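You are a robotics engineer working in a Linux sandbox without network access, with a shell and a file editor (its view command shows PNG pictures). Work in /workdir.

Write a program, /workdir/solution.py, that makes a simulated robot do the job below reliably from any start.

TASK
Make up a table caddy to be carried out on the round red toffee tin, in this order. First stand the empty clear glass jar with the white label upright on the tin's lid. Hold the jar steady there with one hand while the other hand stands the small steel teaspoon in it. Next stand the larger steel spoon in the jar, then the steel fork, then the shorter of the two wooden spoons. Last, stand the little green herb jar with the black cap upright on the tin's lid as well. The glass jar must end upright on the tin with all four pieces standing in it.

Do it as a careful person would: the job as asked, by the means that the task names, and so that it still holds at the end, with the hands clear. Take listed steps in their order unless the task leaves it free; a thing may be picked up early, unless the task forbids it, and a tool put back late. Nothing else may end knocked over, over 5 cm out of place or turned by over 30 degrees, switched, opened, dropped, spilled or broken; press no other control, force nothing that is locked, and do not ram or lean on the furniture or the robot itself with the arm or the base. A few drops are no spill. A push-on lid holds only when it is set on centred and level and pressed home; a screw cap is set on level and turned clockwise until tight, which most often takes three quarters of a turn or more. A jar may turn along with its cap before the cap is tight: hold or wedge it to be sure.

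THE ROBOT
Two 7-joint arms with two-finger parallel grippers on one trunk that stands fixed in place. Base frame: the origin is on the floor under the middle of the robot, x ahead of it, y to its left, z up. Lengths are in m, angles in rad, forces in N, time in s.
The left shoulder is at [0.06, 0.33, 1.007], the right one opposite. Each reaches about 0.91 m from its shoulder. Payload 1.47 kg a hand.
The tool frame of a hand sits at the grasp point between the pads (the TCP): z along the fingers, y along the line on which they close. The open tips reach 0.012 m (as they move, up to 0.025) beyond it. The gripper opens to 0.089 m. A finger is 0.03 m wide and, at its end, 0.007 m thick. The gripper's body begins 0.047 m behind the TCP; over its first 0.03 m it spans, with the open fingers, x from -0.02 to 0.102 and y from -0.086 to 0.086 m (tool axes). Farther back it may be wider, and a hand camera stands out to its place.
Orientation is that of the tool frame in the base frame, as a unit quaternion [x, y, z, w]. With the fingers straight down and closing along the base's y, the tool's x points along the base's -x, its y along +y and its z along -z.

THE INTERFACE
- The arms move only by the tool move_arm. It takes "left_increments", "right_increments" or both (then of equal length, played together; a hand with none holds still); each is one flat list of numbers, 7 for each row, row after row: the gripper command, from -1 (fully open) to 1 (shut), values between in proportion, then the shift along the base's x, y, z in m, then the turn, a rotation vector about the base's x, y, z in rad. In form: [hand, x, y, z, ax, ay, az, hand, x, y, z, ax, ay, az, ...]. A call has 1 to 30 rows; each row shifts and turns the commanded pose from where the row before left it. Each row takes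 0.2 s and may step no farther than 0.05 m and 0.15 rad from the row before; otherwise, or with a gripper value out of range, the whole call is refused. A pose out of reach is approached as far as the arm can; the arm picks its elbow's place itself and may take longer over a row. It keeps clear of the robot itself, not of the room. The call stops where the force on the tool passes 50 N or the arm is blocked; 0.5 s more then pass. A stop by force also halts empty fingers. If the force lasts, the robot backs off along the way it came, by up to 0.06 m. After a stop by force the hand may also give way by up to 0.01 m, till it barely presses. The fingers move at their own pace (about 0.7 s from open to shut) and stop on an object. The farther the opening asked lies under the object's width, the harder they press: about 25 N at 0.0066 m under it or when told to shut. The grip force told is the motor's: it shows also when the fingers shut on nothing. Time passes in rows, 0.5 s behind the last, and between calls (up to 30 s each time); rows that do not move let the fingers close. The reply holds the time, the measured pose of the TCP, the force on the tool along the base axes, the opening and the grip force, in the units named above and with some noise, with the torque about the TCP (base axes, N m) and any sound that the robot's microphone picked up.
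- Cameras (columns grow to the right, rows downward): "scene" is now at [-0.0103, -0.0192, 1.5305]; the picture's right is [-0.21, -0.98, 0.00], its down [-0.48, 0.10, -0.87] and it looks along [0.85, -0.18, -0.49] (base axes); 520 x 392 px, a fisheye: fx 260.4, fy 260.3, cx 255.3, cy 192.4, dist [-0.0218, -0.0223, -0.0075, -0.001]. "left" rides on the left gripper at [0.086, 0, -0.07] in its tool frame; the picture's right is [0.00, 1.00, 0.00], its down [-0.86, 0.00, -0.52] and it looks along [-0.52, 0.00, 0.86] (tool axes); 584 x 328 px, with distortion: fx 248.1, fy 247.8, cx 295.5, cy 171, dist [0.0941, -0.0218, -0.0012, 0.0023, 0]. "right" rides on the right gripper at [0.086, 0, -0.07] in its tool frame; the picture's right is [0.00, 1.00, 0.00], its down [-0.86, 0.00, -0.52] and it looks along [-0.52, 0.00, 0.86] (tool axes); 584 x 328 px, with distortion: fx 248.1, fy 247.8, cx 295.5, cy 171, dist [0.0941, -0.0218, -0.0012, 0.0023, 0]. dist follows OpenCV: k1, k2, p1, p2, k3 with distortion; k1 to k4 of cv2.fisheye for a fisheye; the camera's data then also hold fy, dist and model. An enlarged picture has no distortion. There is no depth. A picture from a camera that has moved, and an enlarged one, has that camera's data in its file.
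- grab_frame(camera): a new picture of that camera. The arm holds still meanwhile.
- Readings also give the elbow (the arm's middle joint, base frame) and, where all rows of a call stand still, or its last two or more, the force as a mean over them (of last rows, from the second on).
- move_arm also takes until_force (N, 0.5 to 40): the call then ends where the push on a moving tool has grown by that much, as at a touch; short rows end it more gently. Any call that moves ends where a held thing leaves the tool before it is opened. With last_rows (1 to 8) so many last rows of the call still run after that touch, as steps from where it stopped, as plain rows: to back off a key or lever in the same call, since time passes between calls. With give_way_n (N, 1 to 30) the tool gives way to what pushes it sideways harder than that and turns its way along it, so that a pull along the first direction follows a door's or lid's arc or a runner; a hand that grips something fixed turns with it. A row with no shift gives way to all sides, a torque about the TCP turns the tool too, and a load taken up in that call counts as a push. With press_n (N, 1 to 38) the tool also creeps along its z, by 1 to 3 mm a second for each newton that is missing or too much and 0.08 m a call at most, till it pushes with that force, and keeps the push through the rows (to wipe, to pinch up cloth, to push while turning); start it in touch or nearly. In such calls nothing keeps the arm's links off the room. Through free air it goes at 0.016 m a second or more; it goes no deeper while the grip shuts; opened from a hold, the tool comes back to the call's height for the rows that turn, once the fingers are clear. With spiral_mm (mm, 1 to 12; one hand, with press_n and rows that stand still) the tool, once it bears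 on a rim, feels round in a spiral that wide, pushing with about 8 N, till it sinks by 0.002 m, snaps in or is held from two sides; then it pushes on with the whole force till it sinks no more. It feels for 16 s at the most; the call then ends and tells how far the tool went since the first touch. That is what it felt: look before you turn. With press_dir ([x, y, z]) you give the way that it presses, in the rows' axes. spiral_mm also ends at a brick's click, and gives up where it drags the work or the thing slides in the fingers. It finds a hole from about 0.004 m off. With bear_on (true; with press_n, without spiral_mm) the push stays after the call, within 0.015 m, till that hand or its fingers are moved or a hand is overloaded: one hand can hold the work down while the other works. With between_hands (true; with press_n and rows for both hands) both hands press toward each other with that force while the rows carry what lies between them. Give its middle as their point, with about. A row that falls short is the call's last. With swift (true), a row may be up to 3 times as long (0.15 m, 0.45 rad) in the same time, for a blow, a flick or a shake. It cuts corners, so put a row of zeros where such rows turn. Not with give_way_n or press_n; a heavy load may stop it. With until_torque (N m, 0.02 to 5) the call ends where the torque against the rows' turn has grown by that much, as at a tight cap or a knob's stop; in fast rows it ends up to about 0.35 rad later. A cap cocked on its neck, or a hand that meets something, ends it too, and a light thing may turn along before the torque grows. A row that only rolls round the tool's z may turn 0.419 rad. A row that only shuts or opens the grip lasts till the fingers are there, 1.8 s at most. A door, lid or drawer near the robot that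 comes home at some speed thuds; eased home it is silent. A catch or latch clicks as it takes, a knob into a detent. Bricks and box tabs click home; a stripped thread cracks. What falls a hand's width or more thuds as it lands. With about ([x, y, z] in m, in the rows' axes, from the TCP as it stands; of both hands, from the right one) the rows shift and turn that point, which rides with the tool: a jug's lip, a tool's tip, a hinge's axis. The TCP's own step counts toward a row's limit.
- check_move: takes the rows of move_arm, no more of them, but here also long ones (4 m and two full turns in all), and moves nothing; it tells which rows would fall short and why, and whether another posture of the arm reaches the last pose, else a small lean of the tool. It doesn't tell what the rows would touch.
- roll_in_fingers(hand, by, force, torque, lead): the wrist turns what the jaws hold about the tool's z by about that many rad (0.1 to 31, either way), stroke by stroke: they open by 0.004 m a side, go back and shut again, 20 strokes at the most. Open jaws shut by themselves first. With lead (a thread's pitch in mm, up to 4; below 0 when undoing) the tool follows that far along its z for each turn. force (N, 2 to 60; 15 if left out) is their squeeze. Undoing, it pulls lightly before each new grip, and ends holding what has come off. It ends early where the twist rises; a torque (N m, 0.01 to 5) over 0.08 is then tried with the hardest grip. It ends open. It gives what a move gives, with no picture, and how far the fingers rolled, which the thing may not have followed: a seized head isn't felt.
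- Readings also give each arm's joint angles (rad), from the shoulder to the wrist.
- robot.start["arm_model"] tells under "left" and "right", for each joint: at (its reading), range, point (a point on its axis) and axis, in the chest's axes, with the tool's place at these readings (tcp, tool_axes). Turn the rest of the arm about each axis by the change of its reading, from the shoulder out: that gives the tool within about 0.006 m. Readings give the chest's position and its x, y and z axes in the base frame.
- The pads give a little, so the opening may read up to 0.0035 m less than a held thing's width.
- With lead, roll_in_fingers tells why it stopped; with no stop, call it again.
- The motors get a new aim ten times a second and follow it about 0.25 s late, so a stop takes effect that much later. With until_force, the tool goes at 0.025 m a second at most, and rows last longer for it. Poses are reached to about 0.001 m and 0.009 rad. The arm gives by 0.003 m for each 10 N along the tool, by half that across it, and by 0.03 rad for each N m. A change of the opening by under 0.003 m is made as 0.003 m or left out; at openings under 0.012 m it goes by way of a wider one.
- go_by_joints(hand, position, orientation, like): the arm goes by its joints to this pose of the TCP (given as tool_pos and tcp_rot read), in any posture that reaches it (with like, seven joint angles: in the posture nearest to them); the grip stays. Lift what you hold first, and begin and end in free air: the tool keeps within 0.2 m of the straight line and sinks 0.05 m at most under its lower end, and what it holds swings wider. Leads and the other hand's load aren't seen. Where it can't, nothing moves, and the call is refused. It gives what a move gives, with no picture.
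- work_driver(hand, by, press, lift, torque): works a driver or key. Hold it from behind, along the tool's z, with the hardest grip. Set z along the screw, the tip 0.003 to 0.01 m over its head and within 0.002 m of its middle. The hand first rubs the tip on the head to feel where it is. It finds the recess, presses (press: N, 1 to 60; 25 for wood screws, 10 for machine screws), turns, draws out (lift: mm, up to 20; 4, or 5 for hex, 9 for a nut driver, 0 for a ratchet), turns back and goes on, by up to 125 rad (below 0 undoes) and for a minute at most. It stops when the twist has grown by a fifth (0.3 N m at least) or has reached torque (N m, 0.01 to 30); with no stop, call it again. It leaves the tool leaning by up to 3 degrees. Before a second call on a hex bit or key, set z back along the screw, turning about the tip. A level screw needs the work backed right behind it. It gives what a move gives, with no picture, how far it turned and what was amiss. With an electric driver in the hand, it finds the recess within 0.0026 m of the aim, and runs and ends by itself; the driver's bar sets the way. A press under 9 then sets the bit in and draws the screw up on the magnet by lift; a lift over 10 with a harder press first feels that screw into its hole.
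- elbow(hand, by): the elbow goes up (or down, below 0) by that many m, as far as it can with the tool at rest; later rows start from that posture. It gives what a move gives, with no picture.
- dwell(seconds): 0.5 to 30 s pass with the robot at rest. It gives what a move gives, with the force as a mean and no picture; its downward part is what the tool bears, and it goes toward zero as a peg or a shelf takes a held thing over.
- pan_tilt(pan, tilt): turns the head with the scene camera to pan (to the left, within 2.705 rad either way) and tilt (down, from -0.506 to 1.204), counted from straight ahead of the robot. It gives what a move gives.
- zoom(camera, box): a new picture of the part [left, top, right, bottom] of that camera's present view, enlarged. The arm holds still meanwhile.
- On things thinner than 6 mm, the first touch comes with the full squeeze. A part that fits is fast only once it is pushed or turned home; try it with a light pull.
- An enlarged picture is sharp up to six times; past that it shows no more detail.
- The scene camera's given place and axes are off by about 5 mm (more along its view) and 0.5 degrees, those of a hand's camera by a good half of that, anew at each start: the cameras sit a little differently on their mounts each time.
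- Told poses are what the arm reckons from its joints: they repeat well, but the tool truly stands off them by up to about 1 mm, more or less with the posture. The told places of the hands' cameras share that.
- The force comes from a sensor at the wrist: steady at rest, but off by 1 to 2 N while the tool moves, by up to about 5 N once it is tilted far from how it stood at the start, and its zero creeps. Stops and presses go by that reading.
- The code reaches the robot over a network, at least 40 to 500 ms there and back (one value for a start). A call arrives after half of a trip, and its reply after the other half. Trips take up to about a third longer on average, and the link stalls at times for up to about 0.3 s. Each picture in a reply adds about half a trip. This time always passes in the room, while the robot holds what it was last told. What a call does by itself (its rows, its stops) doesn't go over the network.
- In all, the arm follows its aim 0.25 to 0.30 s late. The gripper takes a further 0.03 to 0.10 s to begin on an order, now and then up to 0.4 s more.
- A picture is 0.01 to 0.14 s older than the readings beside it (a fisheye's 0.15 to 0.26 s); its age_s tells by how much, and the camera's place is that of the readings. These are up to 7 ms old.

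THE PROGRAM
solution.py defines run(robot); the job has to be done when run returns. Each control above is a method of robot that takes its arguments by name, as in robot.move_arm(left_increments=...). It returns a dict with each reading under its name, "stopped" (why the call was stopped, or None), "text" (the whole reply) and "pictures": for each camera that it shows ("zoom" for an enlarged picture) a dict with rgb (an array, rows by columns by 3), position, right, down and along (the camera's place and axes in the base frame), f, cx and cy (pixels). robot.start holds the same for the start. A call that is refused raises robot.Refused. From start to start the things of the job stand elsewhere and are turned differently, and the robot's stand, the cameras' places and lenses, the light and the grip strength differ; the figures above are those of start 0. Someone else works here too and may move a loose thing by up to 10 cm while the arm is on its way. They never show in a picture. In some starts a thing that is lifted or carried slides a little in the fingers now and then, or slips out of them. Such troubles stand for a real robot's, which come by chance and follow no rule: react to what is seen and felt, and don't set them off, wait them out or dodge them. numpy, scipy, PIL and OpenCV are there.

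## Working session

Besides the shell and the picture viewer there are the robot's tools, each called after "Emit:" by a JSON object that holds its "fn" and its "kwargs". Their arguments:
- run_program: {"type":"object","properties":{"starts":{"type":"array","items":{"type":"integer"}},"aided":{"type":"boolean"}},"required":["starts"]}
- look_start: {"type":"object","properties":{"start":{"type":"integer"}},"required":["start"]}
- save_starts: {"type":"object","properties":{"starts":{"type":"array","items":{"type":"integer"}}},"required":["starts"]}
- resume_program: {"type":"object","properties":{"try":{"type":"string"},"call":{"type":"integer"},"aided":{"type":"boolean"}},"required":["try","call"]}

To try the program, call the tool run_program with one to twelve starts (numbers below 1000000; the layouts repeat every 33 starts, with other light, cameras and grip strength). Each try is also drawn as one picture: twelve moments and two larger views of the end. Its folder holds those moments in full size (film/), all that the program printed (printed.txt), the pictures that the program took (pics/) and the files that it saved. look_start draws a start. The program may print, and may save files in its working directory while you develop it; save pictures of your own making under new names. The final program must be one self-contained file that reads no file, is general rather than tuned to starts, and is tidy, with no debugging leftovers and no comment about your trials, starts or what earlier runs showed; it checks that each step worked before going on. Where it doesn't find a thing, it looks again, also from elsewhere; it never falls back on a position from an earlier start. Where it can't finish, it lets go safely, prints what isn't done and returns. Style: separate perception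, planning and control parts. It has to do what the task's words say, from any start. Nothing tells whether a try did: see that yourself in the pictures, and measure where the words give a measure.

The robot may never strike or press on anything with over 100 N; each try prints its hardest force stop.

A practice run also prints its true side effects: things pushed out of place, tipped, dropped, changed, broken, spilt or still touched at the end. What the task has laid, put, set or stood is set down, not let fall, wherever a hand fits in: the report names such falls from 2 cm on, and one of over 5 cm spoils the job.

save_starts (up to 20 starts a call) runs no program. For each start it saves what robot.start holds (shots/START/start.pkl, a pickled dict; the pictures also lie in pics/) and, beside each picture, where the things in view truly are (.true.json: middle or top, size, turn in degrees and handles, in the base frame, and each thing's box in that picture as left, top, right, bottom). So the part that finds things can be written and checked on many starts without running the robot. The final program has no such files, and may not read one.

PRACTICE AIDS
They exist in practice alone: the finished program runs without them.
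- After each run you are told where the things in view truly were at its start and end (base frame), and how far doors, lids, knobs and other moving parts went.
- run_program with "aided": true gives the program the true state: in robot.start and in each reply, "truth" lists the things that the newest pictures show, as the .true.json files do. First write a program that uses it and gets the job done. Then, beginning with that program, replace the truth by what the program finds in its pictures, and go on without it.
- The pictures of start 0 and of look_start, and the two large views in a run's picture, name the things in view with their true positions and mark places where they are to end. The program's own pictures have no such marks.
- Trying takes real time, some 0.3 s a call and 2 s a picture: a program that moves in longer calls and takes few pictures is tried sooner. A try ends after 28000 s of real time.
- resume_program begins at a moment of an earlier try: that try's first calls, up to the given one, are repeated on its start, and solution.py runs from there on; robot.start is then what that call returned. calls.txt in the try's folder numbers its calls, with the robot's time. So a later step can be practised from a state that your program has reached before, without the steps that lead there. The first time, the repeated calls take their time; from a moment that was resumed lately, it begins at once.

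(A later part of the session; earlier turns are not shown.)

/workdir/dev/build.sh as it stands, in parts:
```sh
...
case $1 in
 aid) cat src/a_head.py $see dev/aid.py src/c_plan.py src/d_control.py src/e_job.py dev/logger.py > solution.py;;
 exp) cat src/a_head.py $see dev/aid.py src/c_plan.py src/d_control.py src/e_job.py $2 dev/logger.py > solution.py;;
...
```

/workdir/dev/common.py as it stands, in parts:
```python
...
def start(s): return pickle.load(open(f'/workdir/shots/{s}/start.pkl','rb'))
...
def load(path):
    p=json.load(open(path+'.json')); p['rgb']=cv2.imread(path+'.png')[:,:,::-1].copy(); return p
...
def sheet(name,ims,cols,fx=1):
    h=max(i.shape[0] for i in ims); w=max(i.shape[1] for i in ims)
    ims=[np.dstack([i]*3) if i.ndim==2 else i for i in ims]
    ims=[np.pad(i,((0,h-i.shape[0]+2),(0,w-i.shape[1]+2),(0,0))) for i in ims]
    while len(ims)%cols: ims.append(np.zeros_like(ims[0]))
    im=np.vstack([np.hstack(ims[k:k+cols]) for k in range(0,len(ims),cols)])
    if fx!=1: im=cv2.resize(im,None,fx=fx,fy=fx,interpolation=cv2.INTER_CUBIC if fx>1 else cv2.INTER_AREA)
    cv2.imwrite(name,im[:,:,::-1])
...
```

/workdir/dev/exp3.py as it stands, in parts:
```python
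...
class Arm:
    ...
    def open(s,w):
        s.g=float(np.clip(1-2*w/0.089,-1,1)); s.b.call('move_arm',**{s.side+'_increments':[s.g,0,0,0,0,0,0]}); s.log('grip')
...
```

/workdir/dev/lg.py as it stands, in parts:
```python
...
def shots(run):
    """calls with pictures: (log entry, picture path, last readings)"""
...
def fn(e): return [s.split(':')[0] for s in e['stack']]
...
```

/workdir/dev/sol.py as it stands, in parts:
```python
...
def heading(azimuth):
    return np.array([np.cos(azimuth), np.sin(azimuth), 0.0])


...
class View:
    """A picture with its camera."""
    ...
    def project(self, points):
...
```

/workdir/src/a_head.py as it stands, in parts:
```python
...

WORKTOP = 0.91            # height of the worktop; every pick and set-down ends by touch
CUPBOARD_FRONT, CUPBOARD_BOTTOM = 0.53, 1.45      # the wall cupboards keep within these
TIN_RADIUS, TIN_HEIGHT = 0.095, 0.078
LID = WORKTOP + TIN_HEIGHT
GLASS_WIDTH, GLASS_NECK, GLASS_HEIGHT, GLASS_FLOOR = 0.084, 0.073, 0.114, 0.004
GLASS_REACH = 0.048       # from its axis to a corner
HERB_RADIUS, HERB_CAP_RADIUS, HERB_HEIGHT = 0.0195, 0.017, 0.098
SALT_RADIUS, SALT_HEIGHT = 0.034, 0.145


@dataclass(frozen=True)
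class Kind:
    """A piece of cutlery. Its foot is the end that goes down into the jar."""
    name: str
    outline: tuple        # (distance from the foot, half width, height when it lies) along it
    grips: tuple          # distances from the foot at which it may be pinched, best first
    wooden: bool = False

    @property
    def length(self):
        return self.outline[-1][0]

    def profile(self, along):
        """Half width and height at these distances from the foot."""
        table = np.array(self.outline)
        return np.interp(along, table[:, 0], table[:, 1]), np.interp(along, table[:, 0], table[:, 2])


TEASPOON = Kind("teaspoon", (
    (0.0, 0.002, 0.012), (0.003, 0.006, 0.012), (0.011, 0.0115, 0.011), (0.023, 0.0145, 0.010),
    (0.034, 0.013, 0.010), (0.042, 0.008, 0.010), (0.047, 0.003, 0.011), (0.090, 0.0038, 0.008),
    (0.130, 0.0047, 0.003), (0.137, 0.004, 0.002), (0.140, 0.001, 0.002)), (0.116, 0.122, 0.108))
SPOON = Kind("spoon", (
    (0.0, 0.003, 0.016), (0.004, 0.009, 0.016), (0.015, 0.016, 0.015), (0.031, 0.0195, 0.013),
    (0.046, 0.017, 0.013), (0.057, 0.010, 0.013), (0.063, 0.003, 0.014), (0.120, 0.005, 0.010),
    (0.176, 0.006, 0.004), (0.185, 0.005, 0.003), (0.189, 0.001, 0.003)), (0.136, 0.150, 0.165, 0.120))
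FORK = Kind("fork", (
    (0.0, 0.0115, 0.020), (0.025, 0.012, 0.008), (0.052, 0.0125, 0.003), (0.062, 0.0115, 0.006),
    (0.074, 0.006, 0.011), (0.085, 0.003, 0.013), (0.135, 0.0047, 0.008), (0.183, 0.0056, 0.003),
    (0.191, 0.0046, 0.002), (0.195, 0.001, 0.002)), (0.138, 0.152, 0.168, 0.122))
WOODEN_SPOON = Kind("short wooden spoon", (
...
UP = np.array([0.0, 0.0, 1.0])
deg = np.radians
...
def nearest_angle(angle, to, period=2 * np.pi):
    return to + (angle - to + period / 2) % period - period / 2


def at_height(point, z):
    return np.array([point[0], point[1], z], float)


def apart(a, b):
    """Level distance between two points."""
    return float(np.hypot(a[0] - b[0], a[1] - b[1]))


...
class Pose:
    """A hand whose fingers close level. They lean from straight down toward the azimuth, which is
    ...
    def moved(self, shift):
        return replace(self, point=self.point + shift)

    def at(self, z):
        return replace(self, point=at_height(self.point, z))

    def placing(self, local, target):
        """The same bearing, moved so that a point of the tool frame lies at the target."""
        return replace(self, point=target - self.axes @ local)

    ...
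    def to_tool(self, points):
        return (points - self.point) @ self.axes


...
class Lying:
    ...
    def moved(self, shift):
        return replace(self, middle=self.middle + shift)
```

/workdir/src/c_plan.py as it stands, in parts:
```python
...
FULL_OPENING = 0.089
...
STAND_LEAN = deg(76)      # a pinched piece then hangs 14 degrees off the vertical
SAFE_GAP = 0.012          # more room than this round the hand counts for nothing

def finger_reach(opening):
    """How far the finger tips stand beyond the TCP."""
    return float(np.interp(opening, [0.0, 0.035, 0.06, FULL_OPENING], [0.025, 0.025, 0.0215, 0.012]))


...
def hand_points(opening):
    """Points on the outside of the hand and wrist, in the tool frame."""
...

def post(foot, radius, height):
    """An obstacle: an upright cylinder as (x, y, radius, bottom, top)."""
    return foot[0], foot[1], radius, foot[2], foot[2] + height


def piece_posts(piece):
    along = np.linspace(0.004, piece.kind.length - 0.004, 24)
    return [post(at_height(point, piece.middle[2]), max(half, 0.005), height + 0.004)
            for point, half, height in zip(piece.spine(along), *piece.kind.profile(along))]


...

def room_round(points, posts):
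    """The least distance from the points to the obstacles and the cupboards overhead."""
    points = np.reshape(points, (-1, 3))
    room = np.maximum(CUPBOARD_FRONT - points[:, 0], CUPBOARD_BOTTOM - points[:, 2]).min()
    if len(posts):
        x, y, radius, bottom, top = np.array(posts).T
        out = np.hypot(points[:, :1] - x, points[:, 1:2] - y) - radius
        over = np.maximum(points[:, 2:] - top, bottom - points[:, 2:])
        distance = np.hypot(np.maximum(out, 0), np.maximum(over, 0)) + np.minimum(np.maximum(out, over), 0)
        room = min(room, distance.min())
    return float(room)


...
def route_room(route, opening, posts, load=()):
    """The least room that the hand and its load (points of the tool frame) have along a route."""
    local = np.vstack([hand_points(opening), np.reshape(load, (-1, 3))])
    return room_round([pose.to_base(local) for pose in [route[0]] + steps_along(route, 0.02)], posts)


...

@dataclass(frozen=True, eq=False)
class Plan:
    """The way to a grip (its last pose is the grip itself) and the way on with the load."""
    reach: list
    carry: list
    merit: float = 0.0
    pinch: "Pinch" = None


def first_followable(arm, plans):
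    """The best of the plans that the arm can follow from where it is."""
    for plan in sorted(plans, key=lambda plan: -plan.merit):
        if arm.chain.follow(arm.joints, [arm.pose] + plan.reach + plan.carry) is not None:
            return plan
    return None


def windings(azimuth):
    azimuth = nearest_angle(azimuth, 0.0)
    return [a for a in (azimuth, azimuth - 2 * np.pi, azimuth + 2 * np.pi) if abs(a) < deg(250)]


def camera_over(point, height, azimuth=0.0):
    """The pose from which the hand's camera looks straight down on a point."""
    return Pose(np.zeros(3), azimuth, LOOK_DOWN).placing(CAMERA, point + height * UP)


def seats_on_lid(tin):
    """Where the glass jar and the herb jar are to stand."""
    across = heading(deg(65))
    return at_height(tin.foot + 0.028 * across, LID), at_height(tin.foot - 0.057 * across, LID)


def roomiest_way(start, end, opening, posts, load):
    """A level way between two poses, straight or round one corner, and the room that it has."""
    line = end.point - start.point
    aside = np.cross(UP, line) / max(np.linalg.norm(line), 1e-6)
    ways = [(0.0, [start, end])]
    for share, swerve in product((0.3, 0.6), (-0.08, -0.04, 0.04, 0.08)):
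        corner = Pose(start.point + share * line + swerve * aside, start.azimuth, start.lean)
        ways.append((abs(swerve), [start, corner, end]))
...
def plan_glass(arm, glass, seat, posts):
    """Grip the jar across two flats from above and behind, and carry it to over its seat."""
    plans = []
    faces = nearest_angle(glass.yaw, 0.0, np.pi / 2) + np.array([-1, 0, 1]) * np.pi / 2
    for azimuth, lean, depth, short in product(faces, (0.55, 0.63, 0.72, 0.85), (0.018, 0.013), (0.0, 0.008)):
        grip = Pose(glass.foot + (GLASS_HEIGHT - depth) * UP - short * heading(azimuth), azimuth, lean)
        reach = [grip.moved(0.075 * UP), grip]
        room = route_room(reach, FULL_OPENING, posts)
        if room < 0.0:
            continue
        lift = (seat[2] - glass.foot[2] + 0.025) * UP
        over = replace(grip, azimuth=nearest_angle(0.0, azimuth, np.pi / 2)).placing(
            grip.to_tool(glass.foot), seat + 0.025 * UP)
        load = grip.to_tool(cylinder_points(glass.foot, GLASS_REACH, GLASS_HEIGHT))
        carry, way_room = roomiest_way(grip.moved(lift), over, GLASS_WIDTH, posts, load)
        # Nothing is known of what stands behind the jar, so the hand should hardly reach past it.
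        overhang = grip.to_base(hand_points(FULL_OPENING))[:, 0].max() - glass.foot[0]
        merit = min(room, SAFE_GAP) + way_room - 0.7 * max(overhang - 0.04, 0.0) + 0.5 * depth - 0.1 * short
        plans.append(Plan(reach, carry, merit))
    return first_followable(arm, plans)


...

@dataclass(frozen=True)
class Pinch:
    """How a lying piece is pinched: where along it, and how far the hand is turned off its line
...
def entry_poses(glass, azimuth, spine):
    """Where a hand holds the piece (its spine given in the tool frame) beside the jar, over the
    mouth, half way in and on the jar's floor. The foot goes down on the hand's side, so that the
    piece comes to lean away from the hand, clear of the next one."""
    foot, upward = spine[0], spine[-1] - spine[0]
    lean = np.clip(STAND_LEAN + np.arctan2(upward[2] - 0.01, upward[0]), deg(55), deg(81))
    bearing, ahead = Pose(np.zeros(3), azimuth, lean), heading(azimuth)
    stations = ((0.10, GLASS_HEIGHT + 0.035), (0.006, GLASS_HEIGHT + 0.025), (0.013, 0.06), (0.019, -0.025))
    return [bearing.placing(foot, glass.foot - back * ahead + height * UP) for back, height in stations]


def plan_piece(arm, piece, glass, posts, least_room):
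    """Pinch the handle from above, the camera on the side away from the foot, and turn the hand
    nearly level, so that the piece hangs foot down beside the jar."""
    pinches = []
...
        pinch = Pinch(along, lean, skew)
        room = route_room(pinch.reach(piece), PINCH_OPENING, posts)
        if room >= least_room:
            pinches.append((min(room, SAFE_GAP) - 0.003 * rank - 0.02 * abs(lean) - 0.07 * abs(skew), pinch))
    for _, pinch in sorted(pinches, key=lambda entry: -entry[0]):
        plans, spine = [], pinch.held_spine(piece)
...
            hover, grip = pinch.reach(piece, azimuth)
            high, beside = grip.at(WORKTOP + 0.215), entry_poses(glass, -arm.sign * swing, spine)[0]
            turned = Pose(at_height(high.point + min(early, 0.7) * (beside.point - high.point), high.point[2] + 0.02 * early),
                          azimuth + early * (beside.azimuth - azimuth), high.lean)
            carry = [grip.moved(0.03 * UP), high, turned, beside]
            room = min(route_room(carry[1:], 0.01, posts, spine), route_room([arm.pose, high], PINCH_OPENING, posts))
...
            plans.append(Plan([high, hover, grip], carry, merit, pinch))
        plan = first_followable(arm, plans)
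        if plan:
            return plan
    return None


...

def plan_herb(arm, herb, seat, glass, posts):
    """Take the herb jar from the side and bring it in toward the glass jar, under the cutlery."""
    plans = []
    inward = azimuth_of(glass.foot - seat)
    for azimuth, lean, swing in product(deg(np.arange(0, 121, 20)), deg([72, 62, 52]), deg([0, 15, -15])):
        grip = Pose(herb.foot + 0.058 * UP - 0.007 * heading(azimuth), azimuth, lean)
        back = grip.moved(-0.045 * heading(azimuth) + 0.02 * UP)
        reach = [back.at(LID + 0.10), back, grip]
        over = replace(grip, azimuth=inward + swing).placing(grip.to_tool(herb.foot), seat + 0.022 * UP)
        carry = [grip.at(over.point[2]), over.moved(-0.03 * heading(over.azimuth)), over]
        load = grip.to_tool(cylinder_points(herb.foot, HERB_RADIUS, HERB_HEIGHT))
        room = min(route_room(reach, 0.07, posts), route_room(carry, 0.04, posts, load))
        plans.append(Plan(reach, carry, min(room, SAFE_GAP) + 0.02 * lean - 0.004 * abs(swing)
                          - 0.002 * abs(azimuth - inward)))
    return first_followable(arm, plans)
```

View /workdir/dev/v.png

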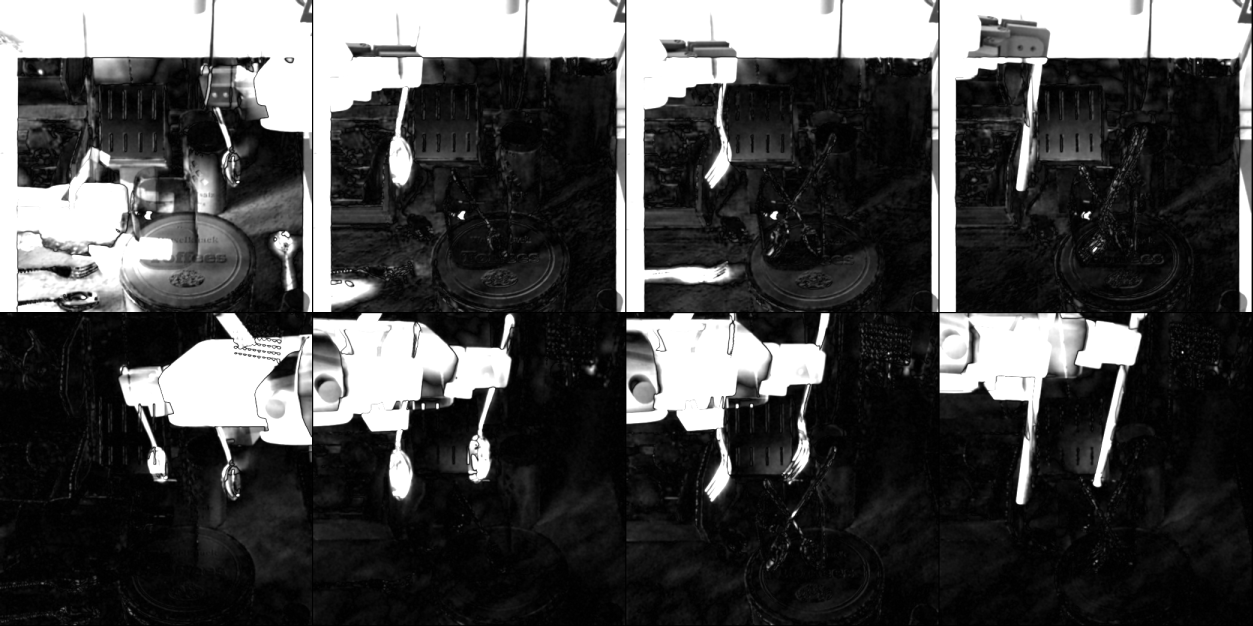

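```bash
cd /workdir/dev; python3 - <<'E'
from common import *
from lg import *
S=shots('007_start19'); D={e['n']:p for e,p,l in S}
print(sorted(D)[:14])
r=lambda n:load(D[n])['rgb']
a=[cv2.resize(r(n),(440,440)) for n in (7,22)]
b=[cv2.resize(r(n),None,fx=0.75,fy=0.75) for n in (12,14,26,28)]
cv2.imwrite('v.png',np.hstack([np.vstack([x[:,:438] for x in a]),np.pad(np.vstack([np.hstack(b[:2]),np.hstack(b[2:])]),((0,880-492),(0,0),(0,0)))])[:,:,::-1])
E
```

```text
[2, 7, 8, 10, 12, 14, 22, 23, 26, 28, 32, 33, 35, 37]
```

View /workdir/dev/v.png

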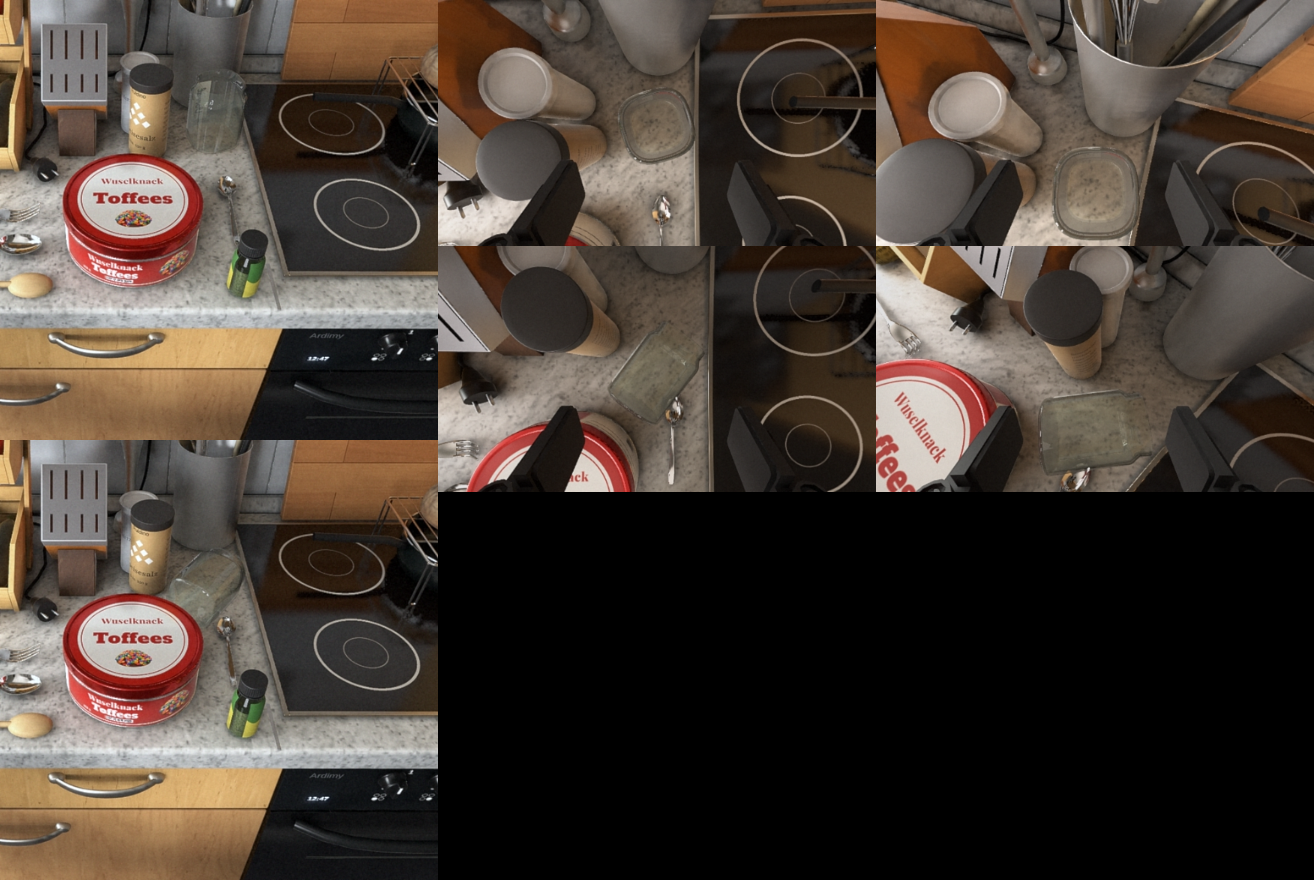

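```bash
cd /workdir/dev; cat > util.py <<'E'
from common import *
from lg import *
import sol
def rot_ortho(v,c,yaw,half,z,res):
    a=np.arange(half,-half,-res); A,B=np.meshgrid(a,a,indexing='ij')
    P=np.array([c[0],c[1],z])+A[...,None]*sol.heading(yaw)+B[...,None]*sol.heading(yaw+np.pi/2)
    uv=v.project(P).astype(np.float32); return cv2.remap(v.rgb,uv[...,0],uv[...,1],cv2.INTER_CUBIC)
def grid(im,res,step=0.01):
    im=im.copy(); n=im.shape[0]; k=step/res
    for i in np.arange(n/2%k,n,k):
        i=int(round(i)); L=14 if abs(i-n/2)<1 else 6; im[i:i+1,:L]=(255,0,0); im[:L,i:i+1]=(255,0,0);im[i:i+1,-L:]=(255,0,0); im[-L:,i:i+1]=(255,0,0)
    return im
def boost(im,m=130): return np.clip(im.astype(float)*m/np.median(im),0,255).astype(np.uint8)
def tr(e,name):
    for t in e.get('truth',[]):
        if t['name']==name and 'centre' in t: return t
E
python3 - <<'E'
from util import *
S=shots('007_start19'); D={e['n']:(e,p) for e,p,l in S}
ims=[]
e,p=D[28]; t=tr(e,'glass jar'); print(t); ims.append(grid(boost(rot_ortho(View(load(p)),t['centre'],np.radians(-37),0.08,0.952,0.0004)),0.0004))
for n in (12,14):
    e,p=D[n]; t=tr(e,'glass jar'); ims.append(grid(boost(rot_ortho(View(load(p)),t['centre'],np.radians(t['yaw']),0.08,1.024,0.0004)),0.0004))
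S=shots('007_start13'); e,p=[(e,p) for e,p,l in S if 'steady_glass' in fn(e)][0]; ims.append(cv2.resize(load(p)['rgb'][:,130:458],(400,400)))
sheet('v.png',ims,4)
E
```

```text
{'name': 'glass jar', 'centre': [0.685, -0.153, 0.952], 'size': [0.084, 0.084, 0.114], 'yaw': -134.0, 'tilt': 90, 'foot_top_z': [0.907, 0.996]}
```

View /workdir/dev/v.png

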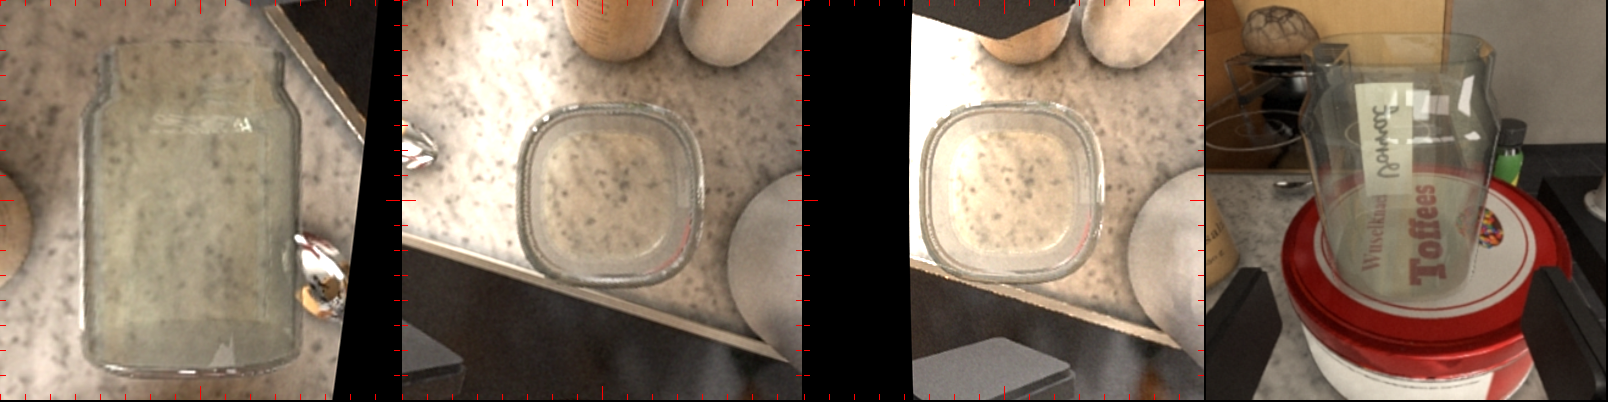

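```bash
cd /workdir; python3 - <<'E'
p='src/a_head.py'; s=open(p).read()
a=s.index("WORKTOP = 0.91"); b=s.index("@dataclass(frozen=True)\nclass Kind")
s=s[:a]+'''WORKTOP = 0.91            # height of the worktop; every pick and set-down ends by touch
CUPBOARD_FRONT, CUPBOARD_BOTTOM = 0.53, 1.45      # the wall cupboards keep within these


@dataclass(frozen=True)
class Shape:
    """A vessel. Its cross-section is a superellipse: round at power 2, squarer above that."""
    name: str
    outline: tuple        # (height, half width) from the foot up
    power: float = 2.0

    @property
    def height(self):
        return self.outline[-1][0]

    @property
    def radius(self):
        return max(half for _, half in self.outline)

    @property
    def reach(self):
        """From its axis to a corner."""
        return self.radius * 2 ** (0.5 - 1 / self.power)

    def wall(self, heights, angles):
        """Points of its wall in its own frame."""
        heights, angles = np.broadcast_arrays(heights, angles)
        cos, sin = np.cos(angles), np.sin(angles)
        out = np.interp(heights, *zip(*self.outline)) / (abs(cos) ** self.power + abs(sin) ** self.power) ** (1 / self.power)
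        return np.stack([out * cos, out * sin, heights], -1)


TIN = Shape("toffee tin", ((0.0, 0.093), (0.078, 0.095)))
GLASS = Shape("glass jar", ((0.0, 0.039), (0.005, 0.042), (0.088, 0.042), (0.097, 0.036), (0.114, 0.036)), 3.25)
HERB = Shape("herb jar", ((0.0, 0.0195), (0.068, 0.0195), (0.078, 0.017), (0.098, 0.017)))
SALT = Shape("salt canister", ((0.0, 0.033), (0.145, 0.034)))
LID = WORKTOP + TIN.height


'''+s[b:]
a=s.index("@dataclass(frozen=True, eq=False)\nclass Standing")
s=s[:a]+'''@dataclass(frozen=True, eq=False)
class Vessel:
    """A vessel at its spot (the point of the surface under its middle). The yaw is the way that a
    face looks, or, if it has fallen over, the way that its top points."""
    shape: Shape
    spot: np.ndarray
    yaw: float = 0.0
    fallen: bool = False

    @property
    def axes(self):
        ahead = heading(self.yaw)
        side = np.cross(UP, ahead)
        return np.column_stack([-UP, side, ahead] if self.fallen else [ahead, side, UP])

    @property
    def foot(self):
        if self.fallen:
            return self.spot + self.shape.radius * UP - self.shape.height / 2 * heading(self.yaw)
        return self.spot

    def to_base(self, local):
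        return self.foot + local @ self.axes.T

    def on_axis(self, height):
        return self.foot + np.multiply.outer(height, self.axes[:, 2])

    def hull(self):
        heights = np.array([height for height, _ in self.shape.outline])[:, None]
        return self.to_base(self.shape.wall(heights, np.arange(8) * np.pi / 4)).reshape(-1, 3)


@dataclass(frozen=True, eq=False)
class Piece:
    """A lying piece at its spot (the point of the surface under its middle). Its foot points to the yaw."""
    kind: Kind
    spot: np.ndarray
    yaw: float

    def spine(self, along):
        """Points of its middle line at these distances from the foot."""
        along = np.asarray(along, float)
        ahead = (self.kind.length / 2 - along)[..., None] * heading(self.yaw)
        return self.spot + ahead + self.kind.profile(along)[1][..., None] * UP


def shifted(thing, shift):
    return replace(thing, spot=thing.spot + shift)

'''
open(p,'w').write(s)

p='src/c_plan.py'; s=open(p).read()
s=s.replace("piece.middle","piece.spot")
s=s.replace("""SAFE_GAP = 0.012""","""PALM = -0.046             # the hand's body begins here, along the tool's z
TRAVEL = WORKTOP + 0.205  # at this height the hand passes over all that stands on the worktop
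SAFE_GAP = 0.012""").replace("WORKTOP + 0.215","TRAVEL")
a=s.index("def post("); b=s.index("def room_round")
s=s[:a]+'''def post(spot, radius, height):
    """An obstacle: an upright cylinder as (x, y, radius, bottom, top)."""
    return spot[0], spot[1], radius, spot[2], spot[2] + height


def posts_of(thing):
    if isinstance(thing, Piece):
        along = np.linspace(0.004, thing.kind.length - 0.004, 24)
        return [post(at_height(point, thing.spot[2]), max(half, 0.005), height + 0.004)
                for point, half, height in zip(thing.spine(along), *thing.kind.profile(along))]
    shape = thing.shape
    if thing.fallen:
        return [post(at_height(point, thing.spot[2]), shape.radius, 2 * shape.radius)
                for point in thing.on_axis(shape.height * np.array([0.2, 0.5, 0.8]))]
    return [post(thing.spot, shape.reach, shape.height)]


'''+s[b:]
a=s.index("def seats_on_lid"); b=s.index("@dataclass(frozen=True)\nclass Pinch")
s=s[:a]+'''def glass_seat(tin):
    """The glass jar stands a little to the left and back, which leaves room for the herb jar."""
    return at_height(tin.spot + 0.028 * heading(deg(65)), LID)


def herb_seat(tin, glass, sign):
    """Across the lid from the glass jar, on the side of the arm that brings it if there is room."""
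    seats = [at_height(tin.spot + 0.057 * heading(angle), LID) for angle in deg(np.arange(0, 360, 5))]
    return max(seats, key=lambda seat: min(apart(seat, glass.spot), 0.08)
               + 0.02 * (seat - tin.spot) @ heading(sign * deg(115)))


def roomiest_way(start, end, opening, posts, load):
    """A way between two poses, straight or round one corner, and the room that it has."""
    line = end.point - start.point
    aside = np.cross(UP, line) / max(np.linalg.norm(line), 1e-6)
    best = [start, end], min(route_room([start, end], opening, posts, load), SAFE_GAP)
    for swerve, share in product((-0.04, 0.04, -0.08, 0.08), (0.3, 0.6)):
        if best[1] < SAFE_GAP:
            way = [start, replace(start, point=start.point + share * line + swerve * aside), end]
            room = min(route_room(way, opening, posts, load), SAFE_GAP)
            best = (way, room) if room > best[1] + 0.002 else best
    return best


def jar_opening(shape):
    return min(2 * shape.radius + 0.028, FULL_OPENING)


def jar_grips(jar):
    """Grips across the jar's body, with the way down to each. An upright jar is taken from the
    side, as low as the palm allows. A fallen one is taken from above, the camera toward its top."""
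    shape, grips = jar.shape, []
    if jar.fallen:
        for azimuth, lean, share in product(windings(jar.yaw), deg([-20, -10, 0, 10]), (0.45, 0.55, 0.65, 0.72)):
            depth = max(shape.radius, finger_reach(2 * shape.radius) + 0.008)
            grips.append(Pose(at_height(jar.on_axis(share * shape.height), jar.spot[2] + depth + 0.006), azimuth, lean))
    else:
        step = np.pi / 2 if shape.power > 2 else np.pi / 9
        azimuths = [a for a in nearest_angle(jar.yaw, 0.0, step) + step * np.arange(-6, 7) if abs(a) < deg(125)]
        for azimuth, lean in product(azimuths, deg([72, 62, 50, 36])):
            options = [Pose(jar.on_axis(height) - 0.007 * heading(azimuth), azimuth, lean)
                       for height in np.arange(0.47, 0.85, 0.03) * shape.height]
            grips += [grip for grip in options if grip.to_tool(jar.hull())[:, 2].min() > PALM][:1]
    top = jar.hull()[:, 2].max()
    return [[grip.at(max(top + 0.03, LID + 0.03)), grip] for grip in grips]


def over_seat(grip, jar, seat, azimuth):
    """The pose in which the gripped jar hangs upright, a little over the seat."""
    bearing = Pose(np.zeros(3), azimuth, grip.lean + (np.pi / 2 if jar.fallen else 0.0))
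    return bearing.placing(grip.to_tool(jar.foot), seat + 0.022 * UP)


def plan_jar(arm, jar, seat, bearings, posts):
    """Grip a jar and carry it to over its seat, where the hand is to have one of the bearings."""
    shape, opening, rated = jar.shape, jar_opening(jar.shape), []
    for reach in jar_grips(jar):
        grip = reach[-1]
        room = route_room(reach, opening, posts)
        # What stands behind the jar is not known, so the hand should hardly reach past it.
        overhang = grip.to_base(hand_points(opening))[:, 0].max() - jar.hull()[:, 0].max()
        security = 0.0 if jar.fallen else 0.25 * (jar.spot[2] + 0.47 * shape.height - grip.point[2])
        poise = -0.02 * max(grip.lean + deg(10), 0.0) if jar.fallen else 0.004 * grip.lean
        swing = min(abs(grip.azimuth - bearing) for bearing in bearings)
        if room > -0.002:
            rated.append((min(room, SAFE_GAP) - 0.3 * max(overhang, 0.0) + security + poise - 0.003 * swing, reach))
    for _, (hover, grip) in sorted(rated, key=lambda entry: -entry[0]):
        plans, load = [], grip.to_tool(jar.hull())
        lifted = grip.moved((max(seat[2] - jar.spot[2], 0.0) + (0.045 if jar.fallen else 0.022)) * UP)
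        for bearing in bearings:
            over = over_seat(grip, jar, seat, bearing)
            near = over.moved(-0.03 * heading(bearing))
            way, room = roomiest_way(lifted, near, 2 * shape.radius, posts, load)
            if room > 0.002:
                plans.append(Plan([hover.at(max(hover.point[2], TRAVEL)), hover, grip], [*way, over],
                                  room - 0.004 * abs(bearing - grip.azimuth)))
        plan = first_followable(arm, plans)
        if plan:
            return plan
    return None


def plan_steadying(arm, glass):
    """Come in level from the arm's own side and take the jar low, so that its mouth stays free."""
    plans = []
    azimuth = nearest_angle(glass.yaw, -arm.sign * deg(75), np.pi / 2)
    for lean in deg([85, 80]):
        grip = Pose(glass.spot + 0.047 * UP - 0.006 * heading(azimuth), azimuth, lean)
        back = grip.moved(-0.07 * heading(azimuth))
        plans.append(Plan([back.moved(0.08 * UP - 0.06 * heading(azimuth)), back, grip], [], lean))
    return first_followable(arm, plans)


'''+s[b:]
s=s[:s.index("def plan_herb")].rstrip()+"\n"
s=s.replace("GLASS_HEIGHT","GLASS.height").replace("glass.foot","glass.spot").replace("deg(55), deg(81))","deg(-15), deg(81))")
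open(p,'w').write(s)
E
sed -n '/^def entry_poses/,/^def plan_slide/p' src/c_plan.py
```

```text
def entry_poses(glass, azimuth, spine):
    """Where a hand holds the piece (its spine given in the tool frame) beside the jar, over the
    mouth, half way in and on the jar's floor. The foot goes down on the hand's side, so that the
    piece comes to lean away from the hand, clear of the next one."""
    foot, upward = spine[0], spine[-1] - spine[0]
    lean = np.clip(STAND_LEAN + np.arctan2(upward[2] - 0.01, upward[0]), deg(-15), deg(81))
    bearing, ahead = Pose(np.zeros(3), azimuth, lean), heading(azimuth)
    stations = ((0.10, GLASS.height + 0.035), (0.006, GLASS.height + 0.025), (0.013, 0.06), (0.019, -0.025))
    return [bearing.placing(foot, glass.spot - back * ahead + height * UP) for back, height in stations]


def plan_piece(arm, piece, glass, posts, least_room):
    """Pinch the handle from above, the camera on the side away from the foot, and turn the hand
    nearly level, so that the piece hangs foot down beside the jar."""
    pinches = []
    for (rank, along), lean, skew in product(enumerate(piece.kind.grips), (0.0, 0.15), (0.0, -0.13, 0.13, -0.25, 0.25)):
        pinch = Pinch(along, lean, skew)
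        room = route_room(pinch.reach(piece), PINCH_OPENING, posts)
        if room >= least_room:
            pinches.append((min(room, SAFE_GAP) - 0.003 * rank - 0.02 * abs(lean) - 0.07 * abs(skew), pinch))
    for _, pinch in sorted(pinches, key=lambda entry: -entry[0]):
        plans, spine = [], pinch.held_spine(piece)
        for azimuth, swing, early in product(windings(pinch.pose(piece).azimuth), deg([62, 75, 90]), (0.0, 0.6, 1.0)):
            hover, grip = pinch.reach(piece, azimuth)
            high, beside = grip.at(TRAVEL), entry_poses(glass, -arm.sign * swing, spine)[0]
            turned = Pose(at_height(high.point + min(early, 0.7) * (beside.point - high.point), high.point[2] + 0.02 * early),
                          azimuth + early * (beside.azimuth - azimuth), high.lean)
            carry = [grip.moved(0.03 * UP), high, turned, beside]
            room = min(route_room(carry[1:], 0.01, posts, spine), route_room([arm.pose, high], PINCH_OPENING, posts))
            merit = min(room, SAFE_GAP) - 0.01 * swing - 0.003 * early - 0.0005 * abs(azimuth - beside.azimuth)
            plans.append(Plan([high, hover, grip], carry, merit, pinch))
        plan = first_followable(arm, plans)
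        if plan:
            return plan
    return None


def plan_slide(arm, piece, posts, is_free):
```

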